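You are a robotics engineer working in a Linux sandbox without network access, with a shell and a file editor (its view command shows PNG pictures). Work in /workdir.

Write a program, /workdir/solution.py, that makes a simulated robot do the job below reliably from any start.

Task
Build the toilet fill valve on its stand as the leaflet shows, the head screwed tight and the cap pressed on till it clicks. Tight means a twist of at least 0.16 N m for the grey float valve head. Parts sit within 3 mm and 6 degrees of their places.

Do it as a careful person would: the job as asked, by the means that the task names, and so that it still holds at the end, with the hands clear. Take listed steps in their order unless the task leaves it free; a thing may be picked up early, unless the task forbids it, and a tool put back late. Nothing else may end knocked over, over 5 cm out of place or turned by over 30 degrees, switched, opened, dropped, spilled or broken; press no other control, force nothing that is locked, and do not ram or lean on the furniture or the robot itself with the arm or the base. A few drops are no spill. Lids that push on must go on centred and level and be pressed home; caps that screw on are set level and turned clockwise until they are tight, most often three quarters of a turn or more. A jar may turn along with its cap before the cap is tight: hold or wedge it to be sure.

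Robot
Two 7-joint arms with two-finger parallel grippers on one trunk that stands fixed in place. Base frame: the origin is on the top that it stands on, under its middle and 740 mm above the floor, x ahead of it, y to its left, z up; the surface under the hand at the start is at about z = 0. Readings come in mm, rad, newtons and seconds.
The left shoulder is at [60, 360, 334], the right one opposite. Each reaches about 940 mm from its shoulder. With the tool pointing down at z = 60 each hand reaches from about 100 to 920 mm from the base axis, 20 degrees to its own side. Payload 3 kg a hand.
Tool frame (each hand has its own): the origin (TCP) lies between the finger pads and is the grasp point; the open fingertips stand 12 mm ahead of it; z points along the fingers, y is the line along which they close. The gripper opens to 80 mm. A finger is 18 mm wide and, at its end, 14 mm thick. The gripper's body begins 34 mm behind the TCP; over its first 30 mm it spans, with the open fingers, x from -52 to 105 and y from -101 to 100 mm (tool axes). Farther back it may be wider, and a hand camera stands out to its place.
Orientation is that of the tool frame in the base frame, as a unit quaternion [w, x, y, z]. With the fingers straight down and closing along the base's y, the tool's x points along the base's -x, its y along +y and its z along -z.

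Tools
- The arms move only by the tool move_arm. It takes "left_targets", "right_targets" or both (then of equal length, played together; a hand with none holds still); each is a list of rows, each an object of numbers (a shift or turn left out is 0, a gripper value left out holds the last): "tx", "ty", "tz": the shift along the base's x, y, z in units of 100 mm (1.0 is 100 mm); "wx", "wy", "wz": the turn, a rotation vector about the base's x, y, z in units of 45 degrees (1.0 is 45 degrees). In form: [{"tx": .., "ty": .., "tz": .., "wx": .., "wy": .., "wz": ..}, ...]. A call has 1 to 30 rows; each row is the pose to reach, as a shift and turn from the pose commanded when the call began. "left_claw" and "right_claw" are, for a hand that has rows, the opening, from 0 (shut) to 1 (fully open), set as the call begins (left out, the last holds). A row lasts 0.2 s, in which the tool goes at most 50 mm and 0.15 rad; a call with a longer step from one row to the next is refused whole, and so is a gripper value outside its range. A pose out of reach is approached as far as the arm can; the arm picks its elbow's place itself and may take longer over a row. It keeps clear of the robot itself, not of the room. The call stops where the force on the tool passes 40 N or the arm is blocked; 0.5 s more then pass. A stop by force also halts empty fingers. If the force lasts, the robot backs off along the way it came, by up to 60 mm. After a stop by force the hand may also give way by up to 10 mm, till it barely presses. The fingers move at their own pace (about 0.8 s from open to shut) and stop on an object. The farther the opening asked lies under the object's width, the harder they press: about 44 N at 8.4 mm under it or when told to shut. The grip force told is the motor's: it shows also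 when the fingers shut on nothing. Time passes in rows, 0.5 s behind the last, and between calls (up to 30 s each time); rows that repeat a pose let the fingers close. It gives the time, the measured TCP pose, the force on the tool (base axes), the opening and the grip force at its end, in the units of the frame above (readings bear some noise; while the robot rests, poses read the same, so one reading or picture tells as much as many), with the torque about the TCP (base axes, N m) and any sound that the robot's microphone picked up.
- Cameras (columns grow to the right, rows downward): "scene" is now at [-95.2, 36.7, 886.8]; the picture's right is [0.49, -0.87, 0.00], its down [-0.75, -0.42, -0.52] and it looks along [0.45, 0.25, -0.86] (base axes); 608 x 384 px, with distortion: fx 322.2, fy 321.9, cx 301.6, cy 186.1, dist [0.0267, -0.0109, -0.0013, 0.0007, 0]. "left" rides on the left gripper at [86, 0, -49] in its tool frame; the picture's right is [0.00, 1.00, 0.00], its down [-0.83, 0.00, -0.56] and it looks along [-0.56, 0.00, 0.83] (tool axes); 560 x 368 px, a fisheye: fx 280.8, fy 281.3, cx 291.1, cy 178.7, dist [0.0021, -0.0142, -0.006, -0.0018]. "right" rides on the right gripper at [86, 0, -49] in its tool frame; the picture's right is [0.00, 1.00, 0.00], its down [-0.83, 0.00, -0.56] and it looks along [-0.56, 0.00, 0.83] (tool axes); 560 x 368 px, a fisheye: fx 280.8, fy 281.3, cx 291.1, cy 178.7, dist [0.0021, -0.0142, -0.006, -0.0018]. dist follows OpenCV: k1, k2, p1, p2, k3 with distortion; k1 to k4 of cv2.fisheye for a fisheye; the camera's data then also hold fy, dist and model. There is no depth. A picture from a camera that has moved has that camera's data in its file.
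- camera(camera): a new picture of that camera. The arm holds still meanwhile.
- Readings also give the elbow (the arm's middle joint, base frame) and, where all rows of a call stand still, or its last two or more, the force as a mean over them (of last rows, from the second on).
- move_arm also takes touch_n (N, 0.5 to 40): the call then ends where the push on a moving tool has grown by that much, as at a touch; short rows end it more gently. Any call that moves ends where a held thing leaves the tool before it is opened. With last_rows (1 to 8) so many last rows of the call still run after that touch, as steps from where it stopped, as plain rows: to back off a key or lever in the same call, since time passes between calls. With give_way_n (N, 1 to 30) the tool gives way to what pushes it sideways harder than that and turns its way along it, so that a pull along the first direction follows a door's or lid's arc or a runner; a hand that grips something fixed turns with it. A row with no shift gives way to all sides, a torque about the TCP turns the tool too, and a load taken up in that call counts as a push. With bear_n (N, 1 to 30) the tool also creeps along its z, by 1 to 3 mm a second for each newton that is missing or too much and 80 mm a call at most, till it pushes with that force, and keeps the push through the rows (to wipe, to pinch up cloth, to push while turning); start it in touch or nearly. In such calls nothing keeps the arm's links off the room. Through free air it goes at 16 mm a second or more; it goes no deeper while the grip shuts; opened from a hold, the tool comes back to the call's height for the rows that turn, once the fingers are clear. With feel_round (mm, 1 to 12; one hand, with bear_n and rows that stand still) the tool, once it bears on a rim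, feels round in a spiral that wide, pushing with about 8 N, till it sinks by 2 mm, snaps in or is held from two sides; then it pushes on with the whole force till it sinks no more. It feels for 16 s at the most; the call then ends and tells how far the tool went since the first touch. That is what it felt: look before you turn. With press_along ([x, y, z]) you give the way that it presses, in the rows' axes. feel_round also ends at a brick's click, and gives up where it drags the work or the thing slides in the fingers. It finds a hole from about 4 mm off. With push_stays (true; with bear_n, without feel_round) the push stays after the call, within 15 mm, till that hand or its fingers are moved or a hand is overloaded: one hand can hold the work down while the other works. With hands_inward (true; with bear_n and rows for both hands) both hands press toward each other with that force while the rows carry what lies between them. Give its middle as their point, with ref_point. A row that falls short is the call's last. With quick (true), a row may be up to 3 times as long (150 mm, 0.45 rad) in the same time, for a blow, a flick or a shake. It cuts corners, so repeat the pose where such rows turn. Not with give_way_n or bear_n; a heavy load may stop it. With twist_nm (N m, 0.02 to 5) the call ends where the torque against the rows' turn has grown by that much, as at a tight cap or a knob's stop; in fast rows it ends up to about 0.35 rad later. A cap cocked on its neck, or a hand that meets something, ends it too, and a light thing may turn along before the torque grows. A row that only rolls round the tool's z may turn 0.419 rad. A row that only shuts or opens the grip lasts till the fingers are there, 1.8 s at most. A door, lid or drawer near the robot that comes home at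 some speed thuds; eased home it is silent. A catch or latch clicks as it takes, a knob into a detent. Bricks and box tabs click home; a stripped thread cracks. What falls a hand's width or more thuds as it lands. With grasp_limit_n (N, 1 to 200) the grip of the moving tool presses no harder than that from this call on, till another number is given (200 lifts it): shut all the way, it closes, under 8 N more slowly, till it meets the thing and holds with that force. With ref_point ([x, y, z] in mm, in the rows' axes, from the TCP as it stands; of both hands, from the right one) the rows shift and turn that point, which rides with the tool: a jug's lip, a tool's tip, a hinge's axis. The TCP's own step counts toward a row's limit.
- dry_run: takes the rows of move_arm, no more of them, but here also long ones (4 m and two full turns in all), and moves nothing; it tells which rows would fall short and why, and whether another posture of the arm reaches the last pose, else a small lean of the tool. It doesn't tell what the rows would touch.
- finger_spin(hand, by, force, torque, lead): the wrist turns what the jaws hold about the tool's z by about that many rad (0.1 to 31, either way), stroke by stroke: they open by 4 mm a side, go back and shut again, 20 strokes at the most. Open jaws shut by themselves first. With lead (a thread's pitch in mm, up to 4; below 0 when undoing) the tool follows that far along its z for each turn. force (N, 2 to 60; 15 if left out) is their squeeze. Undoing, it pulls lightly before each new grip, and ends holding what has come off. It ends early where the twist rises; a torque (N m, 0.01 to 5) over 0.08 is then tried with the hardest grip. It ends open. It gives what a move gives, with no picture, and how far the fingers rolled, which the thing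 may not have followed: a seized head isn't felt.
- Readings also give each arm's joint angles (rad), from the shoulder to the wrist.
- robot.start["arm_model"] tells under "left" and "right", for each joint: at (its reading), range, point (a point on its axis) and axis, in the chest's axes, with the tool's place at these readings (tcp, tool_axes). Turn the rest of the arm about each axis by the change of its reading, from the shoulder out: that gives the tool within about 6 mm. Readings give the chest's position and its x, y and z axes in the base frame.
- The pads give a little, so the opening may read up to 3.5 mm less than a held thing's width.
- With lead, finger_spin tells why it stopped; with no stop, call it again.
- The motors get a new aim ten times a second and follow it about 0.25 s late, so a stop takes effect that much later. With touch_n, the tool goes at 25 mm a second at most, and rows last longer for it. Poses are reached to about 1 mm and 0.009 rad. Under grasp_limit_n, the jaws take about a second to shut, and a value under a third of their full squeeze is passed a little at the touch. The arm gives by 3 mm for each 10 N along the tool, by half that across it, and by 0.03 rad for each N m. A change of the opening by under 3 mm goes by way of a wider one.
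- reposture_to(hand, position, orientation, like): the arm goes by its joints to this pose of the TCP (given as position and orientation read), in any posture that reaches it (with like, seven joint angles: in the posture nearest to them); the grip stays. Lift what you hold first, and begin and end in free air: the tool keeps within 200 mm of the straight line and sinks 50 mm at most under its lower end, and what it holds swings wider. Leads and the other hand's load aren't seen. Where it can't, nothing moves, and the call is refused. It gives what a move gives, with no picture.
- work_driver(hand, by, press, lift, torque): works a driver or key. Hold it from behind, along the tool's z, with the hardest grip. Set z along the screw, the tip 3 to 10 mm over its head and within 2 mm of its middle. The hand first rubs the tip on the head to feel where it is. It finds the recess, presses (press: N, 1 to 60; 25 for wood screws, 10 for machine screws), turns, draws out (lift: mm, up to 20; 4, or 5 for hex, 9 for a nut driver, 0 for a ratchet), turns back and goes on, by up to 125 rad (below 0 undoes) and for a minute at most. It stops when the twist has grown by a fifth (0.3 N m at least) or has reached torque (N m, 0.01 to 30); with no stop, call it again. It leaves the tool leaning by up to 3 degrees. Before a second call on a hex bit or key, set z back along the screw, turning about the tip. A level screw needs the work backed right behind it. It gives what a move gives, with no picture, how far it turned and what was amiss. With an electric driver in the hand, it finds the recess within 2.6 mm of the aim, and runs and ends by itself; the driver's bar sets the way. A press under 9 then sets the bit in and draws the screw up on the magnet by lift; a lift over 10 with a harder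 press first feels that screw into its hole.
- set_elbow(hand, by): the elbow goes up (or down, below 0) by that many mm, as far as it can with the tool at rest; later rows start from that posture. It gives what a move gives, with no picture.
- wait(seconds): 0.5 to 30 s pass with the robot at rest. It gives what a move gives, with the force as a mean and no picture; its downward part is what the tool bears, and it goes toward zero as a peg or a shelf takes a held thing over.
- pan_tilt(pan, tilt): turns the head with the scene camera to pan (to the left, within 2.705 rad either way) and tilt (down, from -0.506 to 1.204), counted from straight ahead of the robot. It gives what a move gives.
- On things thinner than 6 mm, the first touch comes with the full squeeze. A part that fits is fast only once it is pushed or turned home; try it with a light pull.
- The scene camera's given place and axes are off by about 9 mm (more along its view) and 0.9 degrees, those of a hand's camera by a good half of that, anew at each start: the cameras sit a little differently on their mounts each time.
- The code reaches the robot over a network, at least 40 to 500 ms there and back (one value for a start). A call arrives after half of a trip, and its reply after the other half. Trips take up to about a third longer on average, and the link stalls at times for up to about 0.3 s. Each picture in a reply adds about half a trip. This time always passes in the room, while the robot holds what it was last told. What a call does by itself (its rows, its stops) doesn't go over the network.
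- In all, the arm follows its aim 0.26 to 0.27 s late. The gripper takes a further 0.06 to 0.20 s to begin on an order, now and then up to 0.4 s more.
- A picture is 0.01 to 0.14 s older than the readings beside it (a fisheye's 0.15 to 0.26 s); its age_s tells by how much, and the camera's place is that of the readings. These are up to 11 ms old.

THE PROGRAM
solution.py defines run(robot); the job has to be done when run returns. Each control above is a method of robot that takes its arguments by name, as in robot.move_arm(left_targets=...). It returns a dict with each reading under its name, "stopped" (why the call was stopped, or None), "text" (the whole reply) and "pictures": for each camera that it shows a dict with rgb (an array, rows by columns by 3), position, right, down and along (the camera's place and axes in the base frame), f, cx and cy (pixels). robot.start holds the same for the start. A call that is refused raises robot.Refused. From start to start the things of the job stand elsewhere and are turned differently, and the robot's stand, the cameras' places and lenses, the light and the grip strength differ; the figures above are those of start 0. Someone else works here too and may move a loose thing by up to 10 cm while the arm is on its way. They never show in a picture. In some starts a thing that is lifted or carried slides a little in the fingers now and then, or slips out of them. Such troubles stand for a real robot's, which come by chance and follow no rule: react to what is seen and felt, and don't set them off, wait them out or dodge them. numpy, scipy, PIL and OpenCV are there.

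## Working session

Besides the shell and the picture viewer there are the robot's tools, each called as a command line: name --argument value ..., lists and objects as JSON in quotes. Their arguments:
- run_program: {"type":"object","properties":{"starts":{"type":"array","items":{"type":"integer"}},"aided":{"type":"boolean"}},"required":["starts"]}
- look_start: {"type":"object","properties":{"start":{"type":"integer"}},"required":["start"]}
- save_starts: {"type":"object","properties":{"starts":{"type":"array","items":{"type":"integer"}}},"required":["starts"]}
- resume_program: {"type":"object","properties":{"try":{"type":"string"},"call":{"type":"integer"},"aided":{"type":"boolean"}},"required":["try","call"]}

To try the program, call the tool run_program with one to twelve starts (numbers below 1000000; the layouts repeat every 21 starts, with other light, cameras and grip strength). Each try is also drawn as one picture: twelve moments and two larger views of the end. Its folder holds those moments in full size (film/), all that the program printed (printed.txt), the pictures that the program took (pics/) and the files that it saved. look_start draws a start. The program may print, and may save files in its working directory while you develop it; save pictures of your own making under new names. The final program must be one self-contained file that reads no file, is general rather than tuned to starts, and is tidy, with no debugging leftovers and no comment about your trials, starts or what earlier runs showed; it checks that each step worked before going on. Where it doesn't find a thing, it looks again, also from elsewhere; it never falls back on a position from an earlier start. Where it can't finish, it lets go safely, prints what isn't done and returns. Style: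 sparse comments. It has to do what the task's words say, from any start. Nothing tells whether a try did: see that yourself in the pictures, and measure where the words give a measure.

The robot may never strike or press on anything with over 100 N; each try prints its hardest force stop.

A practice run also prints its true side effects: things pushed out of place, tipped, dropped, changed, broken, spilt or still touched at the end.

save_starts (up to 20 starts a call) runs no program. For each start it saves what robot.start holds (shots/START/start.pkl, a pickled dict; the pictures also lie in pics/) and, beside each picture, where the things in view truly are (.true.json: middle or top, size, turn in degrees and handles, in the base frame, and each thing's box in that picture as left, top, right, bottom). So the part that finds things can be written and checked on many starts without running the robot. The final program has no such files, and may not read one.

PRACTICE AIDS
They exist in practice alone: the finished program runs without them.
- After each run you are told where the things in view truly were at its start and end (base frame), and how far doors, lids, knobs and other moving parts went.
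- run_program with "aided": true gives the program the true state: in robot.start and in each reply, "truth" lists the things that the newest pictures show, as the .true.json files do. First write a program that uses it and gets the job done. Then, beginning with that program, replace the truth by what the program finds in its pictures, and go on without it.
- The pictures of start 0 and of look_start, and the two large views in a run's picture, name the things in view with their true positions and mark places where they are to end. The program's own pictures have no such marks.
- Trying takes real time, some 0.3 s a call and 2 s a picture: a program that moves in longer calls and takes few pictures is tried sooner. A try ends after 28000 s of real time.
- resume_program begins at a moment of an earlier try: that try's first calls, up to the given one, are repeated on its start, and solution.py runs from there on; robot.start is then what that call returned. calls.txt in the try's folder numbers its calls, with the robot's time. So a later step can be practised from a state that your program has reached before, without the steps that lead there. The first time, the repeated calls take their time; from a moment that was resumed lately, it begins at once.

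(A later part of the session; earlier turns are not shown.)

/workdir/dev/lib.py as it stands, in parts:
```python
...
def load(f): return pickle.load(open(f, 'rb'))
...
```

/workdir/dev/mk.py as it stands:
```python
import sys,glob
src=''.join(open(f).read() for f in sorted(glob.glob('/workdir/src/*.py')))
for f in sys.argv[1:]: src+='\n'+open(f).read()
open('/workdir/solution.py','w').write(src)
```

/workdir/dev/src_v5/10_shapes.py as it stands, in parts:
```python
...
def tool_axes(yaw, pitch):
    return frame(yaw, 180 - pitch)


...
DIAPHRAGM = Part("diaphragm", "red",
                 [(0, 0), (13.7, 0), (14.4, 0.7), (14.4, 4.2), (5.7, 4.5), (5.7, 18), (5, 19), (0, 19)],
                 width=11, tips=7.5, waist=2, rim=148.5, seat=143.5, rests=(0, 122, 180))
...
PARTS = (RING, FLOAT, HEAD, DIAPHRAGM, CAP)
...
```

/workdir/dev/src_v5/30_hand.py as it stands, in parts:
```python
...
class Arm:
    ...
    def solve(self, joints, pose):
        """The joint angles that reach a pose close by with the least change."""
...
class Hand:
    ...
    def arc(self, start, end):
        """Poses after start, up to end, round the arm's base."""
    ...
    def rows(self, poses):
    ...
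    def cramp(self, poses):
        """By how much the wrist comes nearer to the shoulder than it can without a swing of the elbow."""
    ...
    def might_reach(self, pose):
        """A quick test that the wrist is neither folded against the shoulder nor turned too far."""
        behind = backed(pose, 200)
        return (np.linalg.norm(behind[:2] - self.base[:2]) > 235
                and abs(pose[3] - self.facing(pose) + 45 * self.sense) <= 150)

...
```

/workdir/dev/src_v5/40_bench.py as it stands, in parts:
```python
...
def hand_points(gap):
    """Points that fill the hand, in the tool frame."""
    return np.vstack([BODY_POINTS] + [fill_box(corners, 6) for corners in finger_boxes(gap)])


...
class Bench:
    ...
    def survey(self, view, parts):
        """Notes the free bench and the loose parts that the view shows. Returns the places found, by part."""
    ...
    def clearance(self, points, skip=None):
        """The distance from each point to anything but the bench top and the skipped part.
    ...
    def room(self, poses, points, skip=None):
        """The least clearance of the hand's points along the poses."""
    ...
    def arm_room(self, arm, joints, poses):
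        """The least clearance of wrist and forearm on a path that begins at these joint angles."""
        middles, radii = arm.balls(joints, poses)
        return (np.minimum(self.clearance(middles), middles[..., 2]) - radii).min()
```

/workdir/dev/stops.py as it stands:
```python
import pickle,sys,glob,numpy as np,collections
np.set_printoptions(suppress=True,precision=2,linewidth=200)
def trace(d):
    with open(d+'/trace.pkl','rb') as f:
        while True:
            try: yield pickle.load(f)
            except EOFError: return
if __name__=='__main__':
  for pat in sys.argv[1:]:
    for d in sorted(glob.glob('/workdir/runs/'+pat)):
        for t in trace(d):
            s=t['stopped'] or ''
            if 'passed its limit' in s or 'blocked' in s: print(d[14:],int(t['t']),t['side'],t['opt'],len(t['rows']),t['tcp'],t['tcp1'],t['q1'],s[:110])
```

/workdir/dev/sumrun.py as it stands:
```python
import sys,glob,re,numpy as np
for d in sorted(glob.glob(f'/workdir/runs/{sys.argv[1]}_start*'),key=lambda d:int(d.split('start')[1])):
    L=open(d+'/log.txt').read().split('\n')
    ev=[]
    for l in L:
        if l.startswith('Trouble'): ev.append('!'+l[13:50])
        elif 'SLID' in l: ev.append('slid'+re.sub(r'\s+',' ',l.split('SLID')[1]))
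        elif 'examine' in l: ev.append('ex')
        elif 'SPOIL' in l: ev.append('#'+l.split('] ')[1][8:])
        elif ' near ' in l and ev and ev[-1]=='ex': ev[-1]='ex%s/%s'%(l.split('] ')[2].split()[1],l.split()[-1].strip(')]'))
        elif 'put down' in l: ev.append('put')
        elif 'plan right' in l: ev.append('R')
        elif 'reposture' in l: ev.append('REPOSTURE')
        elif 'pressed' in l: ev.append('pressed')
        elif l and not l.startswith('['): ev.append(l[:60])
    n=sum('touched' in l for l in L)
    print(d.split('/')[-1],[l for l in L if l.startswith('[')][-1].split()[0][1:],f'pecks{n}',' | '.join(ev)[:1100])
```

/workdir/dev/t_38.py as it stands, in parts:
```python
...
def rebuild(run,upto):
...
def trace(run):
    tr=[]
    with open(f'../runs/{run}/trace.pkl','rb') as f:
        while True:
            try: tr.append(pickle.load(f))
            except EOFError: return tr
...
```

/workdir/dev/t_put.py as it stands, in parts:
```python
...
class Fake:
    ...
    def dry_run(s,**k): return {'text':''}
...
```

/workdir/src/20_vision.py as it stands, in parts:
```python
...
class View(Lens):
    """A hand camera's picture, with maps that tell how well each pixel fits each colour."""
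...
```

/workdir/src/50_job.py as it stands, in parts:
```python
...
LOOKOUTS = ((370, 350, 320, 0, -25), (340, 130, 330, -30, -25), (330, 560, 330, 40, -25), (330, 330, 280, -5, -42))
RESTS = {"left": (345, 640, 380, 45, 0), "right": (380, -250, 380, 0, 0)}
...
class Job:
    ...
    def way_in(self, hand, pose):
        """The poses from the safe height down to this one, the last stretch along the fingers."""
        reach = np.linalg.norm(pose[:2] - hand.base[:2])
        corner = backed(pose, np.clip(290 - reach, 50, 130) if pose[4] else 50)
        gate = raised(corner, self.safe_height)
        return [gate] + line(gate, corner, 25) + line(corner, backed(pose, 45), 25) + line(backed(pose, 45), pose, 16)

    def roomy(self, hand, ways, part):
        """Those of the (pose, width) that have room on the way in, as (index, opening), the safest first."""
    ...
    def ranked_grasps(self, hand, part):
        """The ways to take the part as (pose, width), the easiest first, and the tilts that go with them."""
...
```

run_program --starts '[58,61,62,63,71,74,75,76,78,91,94,87]' --aided true

```text
start 58: the program ran to its end; ended at 572 s after 285 calls; force stops 0; side effects: none; picture: runs/039_start58/film.png
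truly, at the start (base frame, mm): yellow lock ring middle [201.0, 184.0, 7.0], turned -68.0 degrees; black float middle [377.0, 259.0, 22.0], turned -91.0 degrees; red diaphragm middle [286.0, 434.0, 10.0], turned -88.0 degrees; grey float valve head middle [372.0, 356.0, 19.0], turned -94.0 degrees; teal top cap middle [311.0, 516.0, 14.0], turned -61.0 degrees; mixer lever middle [249.0, -137.0, 128.0], turned -35.0 degrees; chrome dome middle [268.0, -110.0, 100.0], turned -35.0 degrees; fill valve leaflet middle [552.0, 331.0, 133.0], turned -97.0 degrees; mixer leaflet middle [547.0, -240.0, 133.0], turned -90.0 degrees
truly, at the end (base frame, mm): yellow lock ring middle [288.0, 180.0, 47.0], turned 12.0 degrees; black float middle [289.0, 180.0, 76.0], turned -96.0 degrees; grey float valve head middle [288.0, 180.0, 130.0], turned -116.0 degrees; teal top cap middle [288.0, 180.0, 155.0], turned -115.0 degrees; mixer lever middle [249.0, -137.0, 128.0], turned -35.0 degrees; chrome dome middle [268.0, -110.0, 100.0], turned -35.0 degrees; mixer leaflet middle [547.0, -240.0, 133.0], turned -90.0 degrees; new cartridge middle [357.0, -246.0, 33.0], turned -35.0 degrees; scrap tray middle [318.0, -365.0, 13.0], turned -90.0 degrees
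The fill valve is built.

start 61: the program ran to its end; ended at 447 s after 271 calls; force stops 0; side effects: none; picture: runs/039_start61/film.png
truly, at the start (base frame, mm): yellow lock ring middle [285.0, 312.0, 7.0], turned -116.0 degrees; black float middle [376.0, 296.0, 22.0], turned -103.0 degrees; red diaphragm middle [222.0, 333.0, 10.0], turned -107.0 degrees; grey float valve head middle [380.0, 385.0, 19.0], turned -104.0 degrees; teal top cap middle [341.0, 501.0, 14.0], turned -84.0 degrees; fill valve leaflet middle [541.0, 343.0, 133.0], turned -95.0 degrees; mixer lever middle [249.0, -137.0, 128.0], turned -35.0 degrees; chrome dome middle [268.0, -110.0, 100.0], turned -35.0 degrees; mixer leaflet middle [547.0, -240.0, 133.0], turned -90.0 degrees
truly, at the end (base frame, mm): yellow lock ring middle [288.0, 180.0, 47.0], turned -169.0 degrees; black float middle [289.0, 181.0, 76.0], turned -114.0 degrees; grey float valve head middle [288.0, 180.0, 130.0], turned -132.0 degrees; teal top cap middle [288.0, 180.0, 155.0], turned -135.0 degrees; mixer lever middle [249.0, -137.0, 128.0], turned -35.0 degrees; chrome dome middle [268.0, -110.0, 100.0], turned -35.0 degrees; mixer leaflet middle [547.0, -240.0, 133.0], turned -90.0 degrees; new cartridge middle [357.0, -246.0, 33.0], turned -35.0 degrees; scrap tray middle [318.0, -365.0, 13.0], turned -90.0 degrees
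The fill valve is built.

start 62: the program ran to its end; ended at 506 s after 293 calls; force stops 0; side effects: none; picture: runs/039_start62/film.png
truly, at the start (base frame, mm): yellow lock ring middle [214.0, 293.0, 7.0], turned -88.0 degrees; black float middle [367.0, 334.0, 22.0], turned -101.0 degrees; red diaphragm middle [267.0, 289.0, 10.0], turned -70.0 degrees; grey float valve head middle [386.0, 431.0, 19.0], turned -93.0 degrees; teal top cap middle [205.0, 498.0, 14.0], turned -90.0 degrees; fill valve leaflet middle [557.0, 335.0, 133.0], turned -82.0 degrees; mixer leaflet middle [547.0, -240.0, 133.0], turned -90.0 degrees; mixer lever middle [249.0, -137.0, 128.0], turned -35.0 degrees; chrome dome middle [268.0, -110.0, 100.0], turned -35.0 degrees
truly, at the end (base frame, mm): yellow lock ring middle [288.0, 180.0, 47.0], turned -126.0 degrees; black float middle [288.0, 180.0, 76.0], turned -120.0 degrees; grey float valve head middle [288.0, 180.0, 130.0], turned -128.0 degrees; teal top cap middle [288.0, 180.0, 155.0], turned -157.0 degrees; mixer lever middle [249.0, -137.0, 128.0], turned -35.0 degrees; chrome dome middle [268.0, -110.0, 100.0], turned -35.0 degrees; mixer leaflet middle [547.0, -240.0, 133.0], turned -90.0 degrees; new cartridge middle [357.0, -246.0, 33.0], turned -35.0 degrees; scrap tray middle [318.0, -365.0, 13.0], turned -90.0 degrees
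The fill valve is built.

start 63: the program ran to its end; ended at 563 s after 385 calls; force stops 1, the hardest at 45 N; side effects: none; picture: runs/039_start63/film.png
truly, at the start (base frame, mm): yellow lock ring middle [370.0, 202.0, 7.0], turned -88.0 degrees; black float middle [386.0, 328.0, 22.0], turned -78.0 degrees; red diaphragm middle [232.0, 364.0, 10.0], turned -82.0 degrees; grey float valve head middle [405.0, 415.0, 19.0], turned -89.0 degrees; teal top cap middle [396.0, 496.0, 14.0], turned -81.0 degrees; fill valve leaflet middle [558.0, 307.0, 133.0], turned -89.0 degrees; mixer lever middle [249.0, -137.0, 128.0], turned -35.0 degrees; chrome dome middle [268.0, -110.0, 100.0], turned -35.0 degrees
truly, at the end (base frame, mm): yellow lock ring middle [288.0, 180.0, 47.0], turned -68.0 degrees; black float middle [288.0, 181.0, 76.0], turned -112.0 degrees; grey float valve head middle [288.0, 180.0, 130.0], turned -95.0 degrees; teal top cap middle [288.0, 180.0, 155.0], turned -139.0 degrees; mixer lever middle [249.0, -137.0, 128.0], turned -35.0 degrees; chrome dome middle [268.0, -110.0, 100.0], turned -35.0 degrees; mixer leaflet middle [547.0, -240.0, 133.0], turned -90.0 degrees; new cartridge middle [357.0, -246.0, 33.0], turned -35.0 degrees; scrap tray middle [318.0, -365.0, 13.0], turned -90.0 degrees
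stopped on its way (stopped in row  The fill valve is built.

start 71: the program ran to its end; ended at 608 s after 351 calls; force stops 0; side effects: none; picture: runs/039_start71/film.png
truly, at the start (base frame, mm): yellow lock ring middle [302.0, 297.0, 7.0], turned -57.0 degrees; black float middle [393.0, 220.0, 22.0], turned -92.0 degrees; red diaphragm middle [250.0, 359.0, 10.0], turned -91.0 degrees; grey float valve head middle [380.0, 384.0, 19.0], turned -72.0 degrees; teal top cap middle [378.0, 509.0, 14.0], turned -107.0 degrees; fill valve leaflet middle [559.0, 379.0, 133.0], turned -85.0 degrees; mixer leaflet middle [547.0, -240.0, 133.0], turned -90.0 degrees; mixer lever middle [249.0, -137.0, 128.0], turned -35.0 degrees; chrome dome middle [268.0, -110.0, 100.0], turned -35.0 degrees
truly, at the end (base frame, mm): yellow lock ring middle [288.0, 180.0, 47.0], turned -43.0 degrees; black float middle [288.0, 179.0, 76.0], turned -92.0 degrees; grey float valve head middle [288.0, 180.0, 130.0], turned -99.0 degrees; teal top cap middle [288.0, 180.0, 155.0], turned -158.0 degrees; mixer lever middle [249.0, -137.0, 128.0], turned -35.0 degrees; chrome dome middle [268.0, -110.0, 100.0], turned -35.0 degrees; mixer leaflet middle [547.0, -240.0, 133.0], turned -90.0 degrees; new cartridge middle [357.0, -246.0, 33.0], turned -35.0 degrees; scrap tray middle [318.0, -365.0, 13.0], turned -90.0 degrees; fill valve leaflet middle [559.0, 379.0, 133.0], turned -85.0 degrees
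. float slipped out of the fingers. The fill valve is built.

start 74: the program ran to its end; ended at 644 s after 395 calls; force stops 0; side effects: none; picture: runs/039_start74/film.png
truly, at the start (base frame, mm): yellow lock ring middle [300.0, 288.0, 7.0], turned -62.0 degrees; black float middle [427.0, 333.0, 22.0], turned -108.0 degrees; red diaphragm middle [227.0, 320.0, 10.0], turned -81.0 degrees; grey float valve head middle [427.0, 437.0, 19.0], turned -72.0 degrees; teal top cap middle [239.0, 510.0, 14.0], turned -87.0 degrees; fill valve leaflet middle [582.0, 344.0, 133.0], turned -90.0 degrees; mixer leaflet middle [547.0, -240.0, 133.0], turned -90.0 degrees; mixer lever middle [249.0, -137.0, 128.0], turned -35.0 degrees; chrome dome middle [268.0, -110.0, 100.0], turned -35.0 degrees
truly, at the end (base frame, mm): yellow lock ring middle [288.0, 180.0, 47.0], turned -114.0 degrees; black float middle [288.0, 180.0, 76.0], turned -127.0 degrees; grey float valve head middle [288.0, 180.0, 130.0], turned 116.0 degrees; teal top cap middle [288.0, 180.0, 155.0], turned -151.0 degrees; mixer lever middle [249.0, -137.0, 128.0], turned -35.0 degrees; chrome dome middle [268.0, -110.0, 100.0], turned -35.0 degrees; mixer leaflet middle [547.0, -240.0, 133.0], turned -90.0 degrees; new cartridge middle [357.0, -246.0, 33.0], turned -35.0 degrees; scrap tray middle [318.0, -365.0, 13.0], turned -90.0 degrees
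ve head slipped out of the fingers. The fill valve is built.

start 75: the program ran to its end; ended at 560 s after 320 calls; force stops 0; side effects: none; picture: runs/039_start75/film.png
truly, at the start (base frame, mm): yellow lock ring middle [199.0, 221.0, 7.0], turned -117.0 degrees; black float middle [396.0, 253.0, 22.0], turned -125.0 degrees; red diaphragm middle [279.0, 298.0, 10.0], turned -96.0 degrees; grey float valve head middle [385.0, 415.0, 19.0], turned -79.0 degrees; teal top cap middle [236.0, 508.0, 14.0], turned -71.0 degrees; mixer lever middle [249.0, -137.0, 128.0], turned -35.0 degrees; chrome dome middle [268.0, -110.0, 100.0], turned -35.0 degrees; mixer leaflet middle [547.0, -240.0, 133.0], turned -90.0 degrees; fill valve leaflet middle [562.0, 301.0, 133.0], turned -86.0 degrees; new cartridge middle [357.0, -246.0, 33.0], turned -35.0 degrees
truly, at the end (base frame, mm): yellow lock ring middle [288.0, 180.0, 47.0], turned -101.0 degrees; black float middle [287.0, 180.0, 76.0], turned -130.0 degrees; grey float valve head middle [288.0, 180.0, 130.0], turned -112.0 degrees; teal top cap middle [288.0, 180.0, 155.0], turned -136.0 degrees; mixer lever middle [249.0, -137.0, 128.0], turned -35.0 degrees; chrome dome middle [268.0, -110.0, 100.0], turned -35.0 degrees; mixer leaflet middle [547.0, -240.0, 133.0], turned -90.0 degrees; new cartridge middle [357.0, -246.0, 33.0], turned -35.0 degrees; scrap tray middle [318.0, -365.0, 13.0], turned -90.0 degrees
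ing is no longer where it was seen. The fill valve is built.

start 76: the program ran to its end; ended at 520 s after 314 calls; force stops 0; side effects: none; picture: runs/039_start76/film.png
truly, at the start (base frame, mm): yellow lock ring middle [371.0, 252.0, 7.0], turned -87.0 degrees; black float middle [377.0, 336.0, 22.0], turned -93.0 degrees; red diaphragm middle [308.0, 382.0, 10.0], turned -120.0 degrees; grey float valve head middle [380.0, 455.0, 19.0], turned -91.0 degrees; teal top cap middle [231.0, 359.0, 14.0], turned -76.0 degrees; fill valve leaflet middle [541.0, 336.0, 133.0], turned -92.0 degrees; mixer leaflet middle [547.0, -240.0, 133.0], turned -90.0 degrees
truly, at the end (base frame, mm): yellow lock ring middle [288.0, 180.0, 47.0], turned 23.0 degrees; black float middle [287.0, 180.0, 76.0], turned -106.0 degrees; grey float valve head middle [288.0, 180.0, 130.0], turned -131.0 degrees; teal top cap middle [288.0, 180.0, 155.0], turned -100.0 degrees; mixer lever middle [249.0, -137.0, 128.0], turned -35.0 degrees; chrome dome middle [268.0, -110.0, 100.0], turned -35.0 degrees; mixer leaflet middle [547.0, -240.0, 133.0], turned -90.0 degrees; new cartridge middle [357.0, -246.0, 33.0], turned -35.0 degrees; scrap tray middle [318.0, -365.0, 13.0], turned -90.0 degrees
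oat is no longer where it was seen. The fill valve is built.

start 78: the program ran to its end; ended at 410 s after 287 calls; force stops 0; side effects: none; picture: runs/039_start78/film.png
truly, at the start (base frame, mm): yellow lock ring middle [253.0, 296.0, 7.0], turned -88.0 degrees; black float middle [374.0, 298.0, 22.0], turned -90.0 degrees; red diaphragm middle [312.0, 280.0, 10.0], turned -84.0 degrees; grey float valve head middle [366.0, 381.0, 19.0], turned -69.0 degrees; teal top cap middle [217.0, 379.0, 14.0], turned -120.0 degrees; fill valve leaflet middle [535.0, 391.0, 133.0], turned -93.0 degrees; mixer lever middle [249.0, -137.0, 128.0], turned -35.0 degrees; chrome dome middle [268.0, -110.0, 100.0], turned -35.0 degrees; mixer leaflet middle [547.0, -240.0, 133.0], turned -90.0 degrees
truly, at the end (base frame, mm): yellow lock ring middle [288.0, 180.0, 47.0], turned -124.0 degrees; black float middle [288.0, 180.0, 76.0], turned -87.0 degrees; grey float valve head middle [288.0, 180.0, 130.0], turned -96.0 degrees; teal top cap middle [288.0, 180.0, 155.0], turned -145.0 degrees; mixer lever middle [249.0, -137.0, 128.0], turned -35.0 degrees; chrome dome middle [268.0, -110.0, 100.0], turned -35.0 degrees; mixer leaflet middle [547.0, -240.0, 133.0], turned -90.0 degrees; new cartridge middle [357.0, -246.0, 33.0], turned -35.0 degrees; scrap tray middle [318.0, -365.0, 13.0], turned -90.0 degrees; fill valve leaflet middle [535.0, 391.0, 133.0], turned -93.0 degrees
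The fill valve is built.

start 91: the program ran to its end; ended at 454 s after 308 calls; force stops 0; side effects: none; picture: runs/039_start91/film.png
truly, at the start (base frame, mm): yellow lock ring middle [191.0, 287.0, 7.0], turned -106.0 degrees; black float middle [400.0, 218.0, 22.0], turned -82.0 degrees; red diaphragm middle [388.0, 291.0, 10.0], turned -79.0 degrees; grey float valve head middle [403.0, 360.0, 19.0], turned -72.0 degrees; teal top cap middle [233.0, 428.0, 14.0], turned -81.0 degrees; fill valve leaflet middle [557.0, 278.0, 133.0], turned -89.0 degrees; mixer lever middle [249.0, -137.0, 128.0], turned -35.0 degrees; chrome dome middle [268.0, -110.0, 100.0], turned -35.0 degrees; mixer leaflet middle [547.0, -240.0, 133.0], turned -90.0 degrees
truly, at the end (base frame, mm): yellow lock ring middle [288.0, 180.0, 47.0], turned -146.0 degrees; black float middle [289.0, 180.0, 76.0], turned -82.0 degrees; grey float valve head middle [288.0, 180.0, 130.0], turned -95.0 degrees; teal top cap middle [288.0, 180.0, 155.0], turned -126.0 degrees; mixer lever middle [249.0, -137.0, 128.0], turned -35.0 degrees; chrome dome middle [268.0, -110.0, 100.0], turned -35.0 degrees; mixer leaflet middle [547.0, -240.0, 133.0], turned -90.0 degrees; new cartridge middle [357.0, -246.0, 33.0], turned -35.0 degrees; scrap tray middle [318.0, -365.0, 13.0], turned -90.0 degrees
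The fill valve is built.

start 94: the program ran to its end; ended at 607 s after 408 calls; force stops 0; side effects: none; picture: runs/039_start94/film.png
truly, at the start (base frame, mm): yellow lock ring middle [226.0, 291.0, 7.0], turned -117.0 degrees; black float middle [389.0, 243.0, 22.0], turned -57.0 degrees; red diaphragm middle [227.0, 366.0, 10.0], turned -58.0 degrees; grey float valve head middle [398.0, 362.0, 19.0], turned -57.0 degrees; teal top cap middle [299.0, 450.0, 14.0], turned -82.0 degrees; fill valve leaflet middle [558.0, 350.0, 133.0], turned -91.0 degrees; mixer leaflet middle [547.0, -240.0, 133.0], turned -90.0 degrees; mixer lever middle [249.0, -137.0, 128.0], turned -35.0 degrees; chrome dome middle [268.0, -110.0, 100.0], turned -35.0 degrees
truly, at the end (base frame, mm): yellow lock ring middle [288.0, 180.0, 47.0], turned -170.0 degrees; black float middle [288.0, 180.0, 76.0], turned -61.0 degrees; grey float valve head middle [288.0, 180.0, 130.0], turned -80.0 degrees; teal top cap middle [288.0, 180.0, 155.0], turned -76.0 degrees; mixer lever middle [249.0, -137.0, 128.0], turned -35.0 degrees; chrome dome middle [268.0, -110.0, 100.0], turned -35.0 degrees; mixer leaflet middle [547.0, -240.0, 133.0], turned -90.0 degrees; new cartridge middle [357.0, -246.0, 33.0], turned -35.0 degrees; scrap tray middle [318.0, -365.0, 13.0], turned -90.0 degrees
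top cap slipped out of the fingers. The fill valve is built.

start 87: the program ran to its end; ended at 765 s after 474 calls; force stops 0; side effects: none; picture: runs/039_start87/film.png
truly, at the start (base frame, mm): yellow lock ring middle [219.0, 321.0, 7.0], turned -74.0 degrees; black float middle [383.0, 217.0, 22.0], turned -101.0 degrees; red diaphragm middle [158.0, 271.0, 10.0], turned -90.0 degrees; grey float valve head middle [401.0, 330.0, 19.0], turned -106.0 degrees; teal top cap middle [360.0, 433.0, 14.0], turned -111.0 degrees; mixer lever middle [249.0, -137.0, 128.0], turned -35.0 degrees; fill valve leaflet middle [568.0, 282.0, 133.0], turned -87.0 degrees; chrome dome middle [268.0, -110.0, 100.0], turned -35.0 degrees; mixer leaflet middle [547.0, -240.0, 133.0], turned -90.0 degrees
truly, at the end (base frame, mm): yellow lock ring middle [288.0, 180.0, 47.0], turned -101.0 degrees; black float middle [288.0, 180.0, 76.0], turned -101.0 degrees; red diaphragm middle [158.0, 271.0, 10.0], turned -90.0 degrees; grey float valve head middle [288.0, 180.0, 130.0], turned -124.0 degrees; teal top cap middle [360.0, 433.0, 14.0], turned -111.0 degrees; mixer lever middle [249.0, -137.0, 128.0], turned -35.0 degrees; chrome dome middle [268.0, -110.0, 100.0], turned -35.0 degrees; mixer leaflet middle [547.0, -240.0, 133.0], turned -90.0 degrees; new cartridge middle [357.0, -246.0, 33.0], turned -35.0 degrees; scrap tray middle [318.0, -365.0, 13.0], turned -90.0 degrees
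iaphragm could not be fitted Not fitted: diaphragm, top cap.
```

```bash
cd /workdir && python3 dev/sumrun.py 039 | cut -c1-420; sed -n '/inspect valve head/,$p' runs/039_start87/log.txt | grep -v "stroke\|twist\|recover" | tail -n +2 | cut -c1-170 | head -60; echo; grep -B5 -A2 Trouble runs/039_start63/log.txt | cut -c1-200; python3 dev/stops.py '039*' | cut -c1-200
```

```text
039_start58 564s pecks5 The fill valve is built.
039_start61 440s pecks5 The fill valve is built.
039_start62 498s pecks5 The fill valve is built.
039_start63 557s pecks6 slid [0.43 4.01 0.11] | !float slipped out of the fingers. | ex0/0 | !left arm stopped on its way (stopped  | put | ex0/0 | slid [-0.52 5.59 -0.08] | The fill valve is built.
039_start71 601s pecks6 !lock ring is no longer where it was s | ex0/0 | !float slipped out of the fingers. | ex0/0 | slid [-0.68 4.94 0.93] | The fill valve is built.
039_start74 636s pecks5 !valve head slipped out of the fingers | ex180/180 | put | ex90/90 | put | ex0/0 | The fill valve is built.
039_start75 553s pecks5 !lock ring is no longer where it was s | ex0/0 | slid [-0.44 2.91 1.48] | The fill valve is built.
039_start76 512s pecks5 !float is no longer where it was seen. | ex0/0 | The fill valve is built.
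039_start78 403s pecks5 The fill valve is built.
039_start87 752s pecks3 !diaphragm is out of reach. | !diaphragm is out of reach. | ex180/0 | !diaphragm is out of reach. | ex180/0 | !diaphragm is out of reach. | ex180/0 | !diaphragm is out of reach. | Giving up: the diaphragm could not be fitted. | Not fitted: diaphragm, top cap.
039_start91 447s pecks5 The fill valve is built.
039_start94 600s pecks5 !diaphragm is no longer where it was s | ex0/0 | !top cap slipped out of the fingers. | ex0/0 | !top cap slipped out of the fingers. | ex0/0 | The fill valve is built.
[359s p25] inspect valve head [-0.46 -0.26 -0.24 -0.53  0.66] 0.53 0.65 [([288.0, 180.0, 130.0], 0)]
[363s p26] survey ('ragm', [159.0, 271.0], 0, 0.82) (' cap', [360.0, 432.0], 0, 0.54)
[398s p30] calibrate right [-0.41  3.18  4.78 -0.18 -0.41  0.12] [288.   180.06   0.07] 0.72
Trouble: the diaphragm is out of reach.
[434s p31] survey ('ragm', [159.0, 270.0], 0, 0.8) (' cap', [361.0, 433.0], 0, 0.79)
Trouble: the diaphragm is out of reach.
[480s p32] survey (' cap', [360.0, 433.0], 0, 0.74)
[484s p33] survey ('ragm', [164.0, 273.0], 180, 0.86) (' cap', [360.0, 433.0], 0, 0.63)
[492s p33] over left [160.78 276.05  85.   -54.86 -47.  ] 0 9.24
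[492s p33] plan left [163.85 273.48  85.   -54.86 -47.  ] 74
[498s p34] over left [160.78 276.05  85.   -54.86 -47.  ] 0 9.24
[498s p34] plan left [163.85 273.48  85.   -54.86 -47.  ] 74
[503s p35] examine 2 (0, 0.76) (122, 0.4) (180, 0.8)
[503s p35] near [159.17 270.03] 0 180 0.8 1.0 [([158.0, 271.0, 10.0], 0)]
Trouble: the diaphragm is out of reach.
[580s p36] survey ('ragm', [164.0, 273.0], 180, 0.86) (' cap', [360.0, 433.0], 0, 0.67)
[586s p36] over left [160.98 275.96  85.   -54.83 -47.  ] 0 9.03
[586s p36] plan left [164.06 273.4   85.   -54.83 -47.  ] 74
[593s p37] over left [160.98 275.96  85.   -54.83 -47.  ] 0 9.03
[593s p37] plan left [164.06 273.4   85.   -54.83 -47.  ] 74
[598s p38] examine 2 (0, 0.77) (122, 0.42) (180, 0.84)
[598s p38] near [159.15 270.2 ] 0 180 0.84 1.0 [([158.0, 271.0, 10.0], 0)]
Trouble: the diaphragm is out of reach.
[672s p39] survey ('ragm', [165.0, 274.0], 180, 0.88) (' cap', [360.0, 433.0], 0, 0.6)
[678s p39] over left [161.8  276.72  85.   -54.35 -47.  ] 0 7.97
[678s p39] plan left [164.89 274.18  85.   -54.35 -47.  ] 74
[684s p40] over left [161.8  276.72  85.   -54.35 -47.  ] 0 7.97
[684s p40] plan left [164.89 274.18  85.   -54.35 -47.  ] 74
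[690s p41] examine 2 (0, 0.19) (122, 0.39) (180, 0.85)
[690s p41] near [159.2  269.99] 0 180 0.85 1.0 [([158.0, 271.0, 10.0], 0)]
Trouble: the diaphragm is out of reach.
Giving up: the diaphragm could not be fitted.
Not fitted: diaphragm, top cap.

[79s p12] over left [382.61 329.36  34.    -5.41   0.  ] 0 78.8
[79s p12] plan left [386.59 328.98  34.    -5.41   0.  ] 69
[81s p13] near [384.78 327.18] 0 0 0.64 0.68 [([386.0, 328.0, 22.0], 0)]
[88s p13] grip 53.0 [-0.1  0.4  0.5] [-0.08 -0.38 -0.2 ] 0
[88s p14] in hand [ 0.16 -0.53 -0.26] 0.66 53.0 (array([ 1.3,  0.2, -0.1]), 0)
Trouble: the float slipped out of the fingers.
[91s p14] recover [386.4 328.9 113.2] [ 380.2 -249.3  379.5]
[114s p16] inspect float [ 0.02 -0.62  3.22 -0.07  0.47] 0.1 0.0 [([385.0, 335.0, 22.0], 0)]
--
[203s p27] in hand [ 1.24 -0.04  0.65] 0.47 42.8 (array([ 0.1, -0.2,  0.2]), 0)
[210s p27] over left [288.09 179.96 136.9  -23.29   0.24] 13.01 100.9
[211s p28] in hand [ 1.48 -0.09  0.89] 0.46 42.8 (array([-0.8,  0.5,  0.8]), 0)
[220s p28] touched [  0.51  -0.19 122.8 ] [ 0.4 -0.3  0.3] True
[224s p28] felt [  0.48  -0.08 122.7 ] [1.2 0.  0.1]
Trouble: the left arm stopped on its way (stopped in row 2 (left hand): the force on the tool passed its limit at 45 N (the readings are from after the stop); the commanded pose is now the measured on
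[225s p28] recover [288.1 180.3 152. ] [ 380.2 -250.2  380.4]
[230s p28] over left [360.01 333.66  25.9   -5.     0.24] 0 69.46
039_start63 224 left {} 2 [288.6 179.8 148.6] [288.1 180.3 152. ] [ 0.12 -0.51  0.74  3.03  0.64  0.6  -0.15] stopped in row 2 (left hand): the force on the tool passed its limit at 45 N (the readings
```

```bash
cd /workdir && grep -h -A3 "in hand" runs/03[3589]*/log.txt | grep touched | awk '{gsub(/[\[\]]/," "); print int($6+0.5), $NF}' | sort -n | uniq -c | tr '\n' ';'; echo; sed -n '/grip 42/,/stroke/p' runs/039_start63/log.txt | head -22 | cut -c1-170; cd dev; python3 - <<'E'
from t_38 import *
for t in trace('039_start63'):
    if 210<t['t']<226: print(round(t['t'],1),t['opt'],len(t['rows']),t['tcp1'],Rotation.from_matrix(t['R1']@tool_axes(-23.29,0).T).as_rotvec(degrees=True),np.round(t['q1'],2).tolist(),' '.join(l[:230] for l in t['text'].split('\n') if not l.startswith(('left_p','left_o','left_f','left_g','left_j','left_e','left j','right_','time','chest','head'))))
E
```

```text
      2 111 False;      9 112 False;     41 113 False;     20 114 False;      4 115 False;     13 117 True;      1 118 True;     10 122 True;     12 123 True;      2 124 True;      1 128 True;     19 142 True;     17 143 True;      3 144 True;      2 145 True;      4 146 True;     24 147 True;      4 148 True;      1 149 True;      1 151 True;
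[203s p26] grip 42.8 [ 0.4 -0.2  0.1] [ 0.06  0.04 -0.1 ] 0
[203s p27] in hand [ 1.24 -0.04  0.65] 0.47 42.8 (array([ 0.1, -0.2,  0.2]), 0)
[210s p27] over left [288.09 179.96 136.9  -23.29   0.24] 13.01 100.9
[211s p28] in hand [ 1.48 -0.09  0.89] 0.46 42.8 (array([-0.8,  0.5,  0.8]), 0)
[220s p28] touched [  0.51  -0.19 122.8 ] [ 0.4 -0.3  0.3] True
[224s p28] felt [  0.48  -0.08 122.7 ] [1.2 0.  0.1]
Trouble: the left arm stopped on its way (stopped in row 2 (left hand): the force on the tool passed its limit at 45 N (the readings are from after the stop); the command
[225s p28] recover [288.1 180.3 152. ] [ 380.2 -250.2  380.4]
[230s p28] over left [360.01 333.66  25.9   -5.     0.24] 0 69.46
[230s p28] plan left [364.   333.31  25.9   -5.     0.24] 59
[235s p28] put down [ 0.2   0.99 12.1 ] True
[253s p29] survey ('ragm', [233.0, 365.0], 0, 0.83) (' cap', [394.0, 498.0], 0, 0.72) ('head', [368.0, 334.0], 0, 0.46)
[264s p29] over left [363.87 333.87  35.   -49.9   12.  ] 28.17 60.52
[264s p29] plan left [367.86 333.53  35.   -49.9   12.  ] 80
[272s p30] over left [363.87 333.87  35.    40.1   12.  ] 28.17 38.62
[272s p30] plan left [367.86 333.53  35.    40.1   12.  ] 80
[276s p31] examine 2 (0, 0.46) (67, 0.26) (90, 0.23) (180, 0.23)
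[276s p31] near [367.37 334.23] 0 0 0.46 0.74 [([367.0, 334.0, 19.0], 0)]
[282s p31] over left [363.38 334.57  26.    -4.77   0.  ] 0 71.67
[282s p31] plan left [367.37 334.23  26.    -4.77   0.  ] 59
[284s p32] near [367.02 334.08] 0 0 0.52 0.65 [([367.0, 334.0, 19.0], 0)]
[290s p32] grip 42.4 [-0.1 -0.6  0.8] [-1.22  0.32  0.1 ] 0
210.8 {} 1 [288.1 179.5 178.6] [-0.1 -0.4 -0. ] [0.21, -0.61, 0.62, 3.03, 0.54, 0.7, -0.1] left_wrist_force: [-0.3, -0.3, -0.2] left_wrist_torque: [0.04, 0.01, 0.03]
212.8 {'touch_n': 6} 6 [287.7 180.7 154.5] [-0.  -0.2 -0. ] [0.13, -0.52, 0.73, 3.04, 0.62, 0.6, -0.15] left_wrist_force: [-0.4, 0.2, 0.1] left_wrist_torque: [-0.01, 0.01, 0.03]
214.6 {} 1 [288.6 180.  155.5] [-0.  -0.2 -0. ] [0.13, -0.52, 0.73, 3.03, 0.62, 0.61, -0.15] left_wrist_force: [0.0, -0.2, -0.1] left_wrist_torque: [0.0, 0.03, -0.02]
215.3 {} 1 [288.5 179.9 154.4] [-0.  -0.2 -0. ] [0.13, -0.52, 0.73, 3.03, 0.62, 0.6, -0.15] left_wrist_force: [-0.3, -0.1, -0.2] left_wrist_torque: [0.02, 0.02, -0.01]
216.1 {} 1 [287.5 179.4 155.2] [-0.  -0.2 -0. ] [0.14, -0.52, 0.73, 3.03, 0.62, 0.61, -0.14] left_wrist_force: [-0.5, -0.2, 0.6] left_wrist_torque: [0.01, 0.03, 0.0]
216.9 {} 1 [288.3 180.5 155. ] [-0.3  0.3 -0.1] [0.13, -0.52, 0.72, 3.03, 0.62, 0.61, -0.16] left_wrist_force: [-0.3, -0.3, -0.1] left_wrist_torque: [-0.02, 0.0, -0.02]
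217.7 {'touch_n': 6} 11 [288.6 179.8 148.7] [-0.2 -0.2 -0.1] [0.11, -0.5, 0.76, 3.03, 0.64, 0.57, -0.16] left_wrist_force: [0.4, -0.3, 0.3] left_wrist_torque: [0.0, -0.05, -0.03] stopped in row 7 (left hand): the force on the tool changed by as much as was asked; the commanded pose now lies on the row's line, as far along as the tool got
219.6 {'bear_n': 10, 'press_along': [0, 0, -1], 'feel_round': 4} 5 [288.6 179.8 148.6] [ 0.1 -0.1  0.6] [0.11, -0.49, 0.76, 3.03, 0.64, 0.58, -0.15] left_wrist_force: [1.2, 0.0, 0.1] left_mean force: [-0.31, 0.15, 7.79] left_wrist_torque: [-0.01, -0.04, -0.01] the left tool went since the first touch: [0.0, 0.0, 0.0] stopped in row 5 (left hand): it sank and bears again, or is held from two sides; the commanded pose is now the measured one
224.1 {} 2 [288.1 180.3 152. ] [-0.2  0.2  0.7] [0.12, -0.51, 0.74, 3.03, 0.64, 0.6, -0.15] left_wrist_force: [0.9, -2.8, -2.0] left_wrist_torque: [-0.09, -0.04, -0.01] stops so far: 1, the hardest at 45 N stopped in row 2 (left hand): the force on the tool passed its limit at 45 N (the readings are from after the stop); the commanded pose is now the measured one
225.0 {} 2 [286.9 180.7 184.9] [0.5 0.1 0.7] [0.14, -0.66, 0.69, 3.01, 0.59, 0.77, -0.13] left_wrist_force: [0.4, 0.0, -0.1] left_wrist_torque: [-0.02, -0.02, 0.03] stops so far: 1, the hardest at 45 N
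```

```bash
cd /workdir && grep -h "over\|plan\|survey" runs/038_start66/log.txt runs/033_start45/log.txt | grep -A3 "('ragm'.*cap', [^h]*$" | cut -c1-150; cd dev; cat > t_87.py <<'E'
from t_38 import *
run='039_start87'; job=rebuild(run,26); B=job.bench
print(B.mounted[-1].name,{p.name:(B.loose[p].spot,B.loose[p].tilt) for p in B.loose})
for h,goal in ((job.left,LOOKOUTS[0]),(job.right,RESTS['right'])):
    goal=np.array(goal,float)
    for pose in h.arc(h.pose,goal): h.joints=h.arm.solve(h.joints,pose)
    h.pose=goal; h.tcp=goal[:3]
    ways,t=job.ranked_grasps(h,DIAPHRAGM); rows=[]
    for pose,w in ways:
        de=job.way_in(h,pose)
        r=min(B.clearance(p[:3]+hand_points(w+10)@tool_axes(*p[3:]).T,DIAPHRAGM).min() for p in de)
        if r>-4:
            a=B.arm_room(h.arm,h.joints,h.arc(h.pose,de[0])+de)
            if a>-4: rows.append((h.might_reach(pose),round(pose[3]),int(pose[4]),round(r,1),round(a,1),round(h.cramp(de))))
    print(h.side,len(rows))
    print(' '.join(f"{'' if x[0] else 'X'}{x[1]}/{x[2]}:{x[3]:.0f},{x[4]:.0f},c{x[5]}" for x in sorted(rows,key=lambda x:(x[2],x[1])))[:2500])
E
python3 t_87.py
```

```text
[336s p26] survey ('ragm', [158.0, 271.0], 0, 0.85) (' cap', [360.0, 433.0], 0, 0.73)
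[349s p26] over left [ 155.28  273.82   22.47 -197.19   33.  ] 24.02 5.38
[349s p26] plan left [ 158.24  271.14   22.47 -197.19   33.  ] 21
[368s p28] over left [ 287.99  179.76  166.3  -113.33   32.82] 12.72 95.05
--
[316s p26] survey ('ragm', [159.0, 272.0], 0, 0.82) (' cap', [361.0, 433.0], 0, 0.66)
[328s p26] over left [ 155.82  274.77   22.47 -196.65   33.  ] 24.16 6.51
[328s p26] plan left [ 158.81  272.11   22.47 -196.65   33.  ] 21
[345s p28] over left [ 288.33  179.66  166.3  -113.22   33.01] 12.4 94.85
valve head {'diaphragm': (array([159.1, 271.1]), 0), 'top cap': (array([360.1, 432.3]), 0)}
left 24
-92/-40:3,20,c0 -87/-40:-2,25,c0 X-92/-32:-2,46,c30 X-267/24:1,25,c63 X-262/24:6,35,c61 X-257/24:8,40,c59 X-252/24:10,35,c58 X-247/24:7,31,c57 X-242/24:2,28,c56 X-237/24:7,24,c55 X-232/24:4,21,c55 X-197/24:8,19,c57 X-192/24:10,20,c58 X-187/24:10,4,c59 X-177/24:1,16,c63 X-267/33:0,49,c23 X-247/33:-2,23,c20 X-242/33:0,16,c20 -237/33:1,9,c20 -232/33:4,4,c20 -197/33:3,5,c20 X-192/33:1,11,c20 X-187/33:2,18,c21 X-182/33:-4,26,c22
right 38
266/-40:-1,2,c0 271/-40:-0,29,c0 271/-32:-2,1,c0 96/12:-3,8,c0 101/12:1,6,c0 106/12:-0,6,c0 111/12:-1,8,c0 116/12:-2,9,c0 121/12:-2,10,c0 126/12:-1,12,c0 131/12:-0,15,c0 136/12:1,15,c0 141/12:0,17,c0 146/12:-1,20,c0 151/12:-2,23,c0 156/12:-2,24,c0 161/12:-2,23,c0 166/12:-1,23,c0 171/12:-0,22,c0 176/12:2,20,c0 181/12:-4,19,c0 111/24:9,2,c0 116/24:2,10,c0 121/24:5,18,c0 126/24:7,25,c0 161/24:3,28,c0 166/24:10,32,c0 171/24:10,36,c0 176/24:10,40,c0 181/24:4,41,c0 111/33:-4,26,c0 116/33:-2,19,c0 121/33:1,12,c0 126/33:2,6,c0 161/33:3,3,c0 166/33:1,9,c0 171/33:1,15,c0 176/33:-2,22,c0
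```

```bash
cd /workdir && cat dev/resume.py dev/x_stuck.py | head -60; awk '$2>355 && $2<436' runs/039_start87/calls.txt | awk '{printf "%s:%s:%s ",$1,$2,substr($4,1,3)}'
```

```text
def resumed(robot, mount, stand, mounted):
    robot.start['arm_model'] = {'left': {'point': [[60, 360, 0]]}, 'right': {'point': [[60, -360, 0]]}}
    robot.start['pictures'] = {k: robot.camera(camera=k)['pictures'][k] for k in ('left', 'right')}
    job = Job(robot)
    job.left.mount += mount; job.left.calibrated = True
    job.bench.stand = np.array(stand); job.bench.mounted = list(mounted)
    return job
def run(robot):
    job = resumed(robot, np.zeros(6), [288, 180, 0], [])
    h = job.left
    pose = np.array([298.17, 497.15, 19, 29.93, 0])
    job.bench.mounted = list(PARTS[:4])
    descent = job.way_in(h, pose); route = h.arc(descent[0])
    for d in (0, 3, 6, 9, 12, 20):
        sh = np.r_[d * unit((h.base - pose[:3]) * FLAT), 0, 0]
        P = route + [p + sh for p in descent]
        print(d, len(P), robot.dry_run(left_targets=h.rows(P[:30]))['text'][:200])
    h.follow(route); print(h.text[h.text.index('left_joint'):][:90])
    try: h.follow(descent[1:-3])
    except Trouble as t: print(t)
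    print(h.stopped, h.text[:900])
206:357.6:mov 207:357.9:cam 208:359.3:mov 209:361.8:mov 210:363.1:set 211:363.4:cam 212:367.9:dry 213:373.2:mov 214:373.5:dry 215:377.1:mov 216:381.9:mov 217:383.9:mov 218:384.2:cam 219:387.9:mov 220:388.1:cam 221:392.0:mov 222:392.3:cam 223:395.8:mov 224:396.1:cam 225:397.6:mov 226:402.3:dry 227:402.9:dry 228:406.7:dry 229:407.1:dry 230:408.0:dry 231:408.5:dry 232:413.1:mov 233:413.4:dry 234:417.5:mov 235:419.1:mov 236:420.4:mov 237:421.4:mov 238:421.7:dry 239:422.7:mov 240:425.1:mov 241:426.3:mov 242:427.3:mov 243:427.6:dry 244:428.6:mov 245:432.9:mov 246:434.2:set 247:434.5:cam 
```

```bash
cd /workdir && cat > dev/x_87.py <<'E'
def run(robot):
    robot.start['arm_model'] = pickle.load(open('/workdir/shots/0/start.pkl', 'rb'))['arm_model']
    robot.start['pictures'] = {k: robot.camera(camera=k)['pictures'][k] for k in ('left', 'right')}
    job = Job(robot); B = job.bench
    B.stand = np.array([288, 180, 0.]); B.mounted = list(PARTS[:3])
    d = pickle.load(open('/workdir/runs/039_start87/p26.pkl', 'rb'))
    B.survey(View(d['pic'], d['p'], d['R'], d['gap'], d['mount'], d['white']), PARTS[3:])
    def dry(h, poses):
        some = [poses[i] for i in np.unique(np.linspace(0, len(poses) - 1, 25).round().astype(int))]
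        t = robot.dry_run(**{h.side + "_targets": h.rows(some)})["text"]
        return t[t.index('fall short') - 25:][:150] if 'fall short' in t else 'ok'
    h = job.left if job.left.tcp[1] < 500 else job.right
    ways, _ = job.ranked_grasps(h, DIAPHRAGM)
    for i, o in job.roomy(h, ways, DIAPHRAGM):
        de = job.way_in(h, ways[i][0]); route = h.arc(h.pose, de[0])
        print(h.side, ways[i][0][3:], o, round(B.room(route, hand_points(o)), 1), round(B.arm_room(h.arm, h.joints, route + de), 1), dry(h, route + de))
E
python3 dev/mk.py dev/dbg.py dev/x_87.py
```

```text
(no output)
```

resume_program --try "039_start87" --call 211

```text
start 87: the program ran to its end; ended at 359 s after 2 calls; force stops 0; side effects: none; picture: runs/040_start87/film.png
truly, at the start (base frame, mm): yellow lock ring middle [219.0, 321.0, 7.0], turned -74.0 degrees; black float middle [383.0, 217.0, 22.0], turned -101.0 degrees; red diaphragm middle [158.0, 271.0, 10.0], turned -90.0 degrees; grey float valve head middle [401.0, 330.0, 19.0], turned -106.0 degrees; teal top cap middle [360.0, 433.0, 14.0], turned -111.0 degrees; mixer lever middle [249.0, -137.0, 128.0], turned -35.0 degrees; fill valve leaflet middle [568.0, 282.0, 133.0], turned -87.0 degrees; chrome dome middle [268.0, -110.0, 100.0], turned -35.0 degrees; mixer leaflet middle [547.0, -240.0, 133.0], turned -90.0 degrees
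truly, at the end (base frame, mm): yellow lock ring middle [288.0, 180.0, 47.0], turned -79.0 degrees; black float middle [288.0, 180.0, 76.0], turned -101.0 degrees; red diaphragm middle [158.0, 271.0, 10.0], turned -90.0 degrees; grey float valve head middle [288.0, 180.0, 130.0], turned -139.0 degrees; teal top cap middle [360.0, 433.0, 14.0], turned -111.0 degrees; mixer lever middle [249.0, -137.0, 128.0], turned -35.0 degrees; fill valve leaflet middle [568.0, 282.0, 133.0], turned -87.0 degrees; chrome dome middle [268.0, -110.0, 100.0], turned -35.0 degrees; mixer leaflet middle [547.0, -240.0, 133.0], turned -90.0 degrees; new cartridge middle [357.0, -246.0, 33.0], turned -35.0 degrees; scrap tray middle [318.0, -365.0, 13.0], turned -90.0 degrees
```

resume_program --try "039_start87" --call 225

```text
start 87: the program ran to its end; ended at 400 s after 7 calls; force stops 0; side effects: none; picture: runs/041_start87/film.png
truly, at the start (base frame, mm): yellow lock ring middle [219.0, 321.0, 7.0], turned -74.0 degrees; black float middle [383.0, 217.0, 22.0], turned -101.0 degrees; red diaphragm middle [158.0, 271.0, 10.0], turned -90.0 degrees; grey float valve head middle [401.0, 330.0, 19.0], turned -106.0 degrees; teal top cap middle [360.0, 433.0, 14.0], turned -111.0 degrees; mixer lever middle [249.0, -137.0, 128.0], turned -35.0 degrees; fill valve leaflet middle [568.0, 282.0, 133.0], turned -87.0 degrees; chrome dome middle [268.0, -110.0, 100.0], turned -35.0 degrees; mixer leaflet middle [547.0, -240.0, 133.0], turned -90.0 degrees
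truly, at the end (base frame, mm): yellow lock ring middle [288.0, 180.0, 47.0], turned -79.0 degrees; black float middle [288.0, 180.0, 76.0], turned -101.0 degrees; red diaphragm middle [158.0, 271.0, 10.0], turned -90.0 degrees; grey float valve head middle [288.0, 180.0, 130.0], turned -139.0 degrees; teal top cap middle [360.0, 433.0, 14.0], turned -111.0 degrees; chrome dome middle [268.0, -110.0, 100.0], turned -35.0 degrees; mixer lever middle [249.0, -137.0, 128.0], turned -35.0 degrees; fill valve leaflet middle [568.0, 282.0, 133.0], turned -87.0 degrees
right [111.08  24.  ] 27 47.3 10.8 se axes)
right [106.08  24.  ] 27 47.3 11.1 se axes)
right [126.08  24.  ] 21 47.4 6.0 se axes)
right [101.08  24.  ] 21 47.5 11.0 se axes)
right [96.08 24.  ] 21 47.5 10.7 se axes)
```

```bash
cd /workdir && sed -i "s/return t\[t.index('fall short') - 25:\]\[:150\] if/return t[:420].replace('\\\\n',' ') if/" dev/x_87.py && sed -i "s/    for i, o in job.roomy(h, ways, DIAPHRAGM):/    for i, o in list(job.roomy(h, ways, DIAPHRAGM))[::2]:/" dev/x_87.py && python3 dev/mk.py dev/dbg.py dev/x_87.py && grep -n "420" solution.py | cut -c1-120
```

```text
1487:        return t[:420].replace('\n',' ') if 'fall short' in t else 'ok'
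```

resume_program --try "039_start87" --call 225

```text
start 87: the program ran to its end; ended at 402 s after 5 calls; force stops 0; side effects: none; picture: runs/042_start87/film.png
truly, at the start (base frame, mm): yellow lock ring middle [219.0, 321.0, 7.0], turned -74.0 degrees; black float middle [383.0, 217.0, 22.0], turned -101.0 degrees; red diaphragm middle [158.0, 271.0, 10.0], turned -90.0 degrees; grey float valve head middle [401.0, 330.0, 19.0], turned -106.0 degrees; teal top cap middle [360.0, 433.0, 14.0], turned -111.0 degrees; mixer lever middle [249.0, -137.0, 128.0], turned -35.0 degrees; fill valve leaflet middle [568.0, 282.0, 133.0], turned -87.0 degrees; chrome dome middle [268.0, -110.0, 100.0], turned -35.0 degrees; mixer leaflet middle [547.0, -240.0, 133.0], turned -90.0 degrees
truly, at the end (base frame, mm): yellow lock ring middle [288.0, 180.0, 47.0], turned -79.0 degrees; black float middle [288.0, 180.0, 76.0], turned -101.0 degrees; red diaphragm middle [158.0, 271.0, 10.0], turned -90.0 degrees; grey float valve head middle [288.0, 180.0, 130.0], turned -139.0 degrees; teal top cap middle [360.0, 433.0, 14.0], turned -111.0 degrees; chrome dome middle [268.0, -110.0, 100.0], turned -35.0 degrees; mixer lever middle [249.0, -137.0, 128.0], turned -35.0 degrees; fill valve leaflet middle [568.0, 282.0, 133.0], turned -87.0 degrees
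right [111.08  24.  ] 27 47.3 10.8 right hand would fall short: row 9, 10, 20 (row 9: the arm would meet the other arm; short by 5.0 mm and 0.035 rad; no clear posture reaches the last pose from here; it does with the tool turned by [-0.087, 0.227, 0.105] rad about the base axes)
right [126.08  24.  ] 21 47.4 6.0 right hand would fall short: row 22 (row 22: the arm would meet the robot's body; short by 7.0 mm and 0.0 rad; no clear posture reaches the last pose from here; it does with the tool turned by [-0.14, 0.192, 0.105] rad about the base axes)
right [96.08 24.  ] 21 47.5 10.7 right hand would fall short: row 7, 8, 17, 18 (row 7: the arm would meet the other arm; short by 10.0 mm and 0.052 rad; no clear posture reaches the last pose from here; it does with the tool turned by [-0.052, 0.471, 0.209] rad about the base axes)
```

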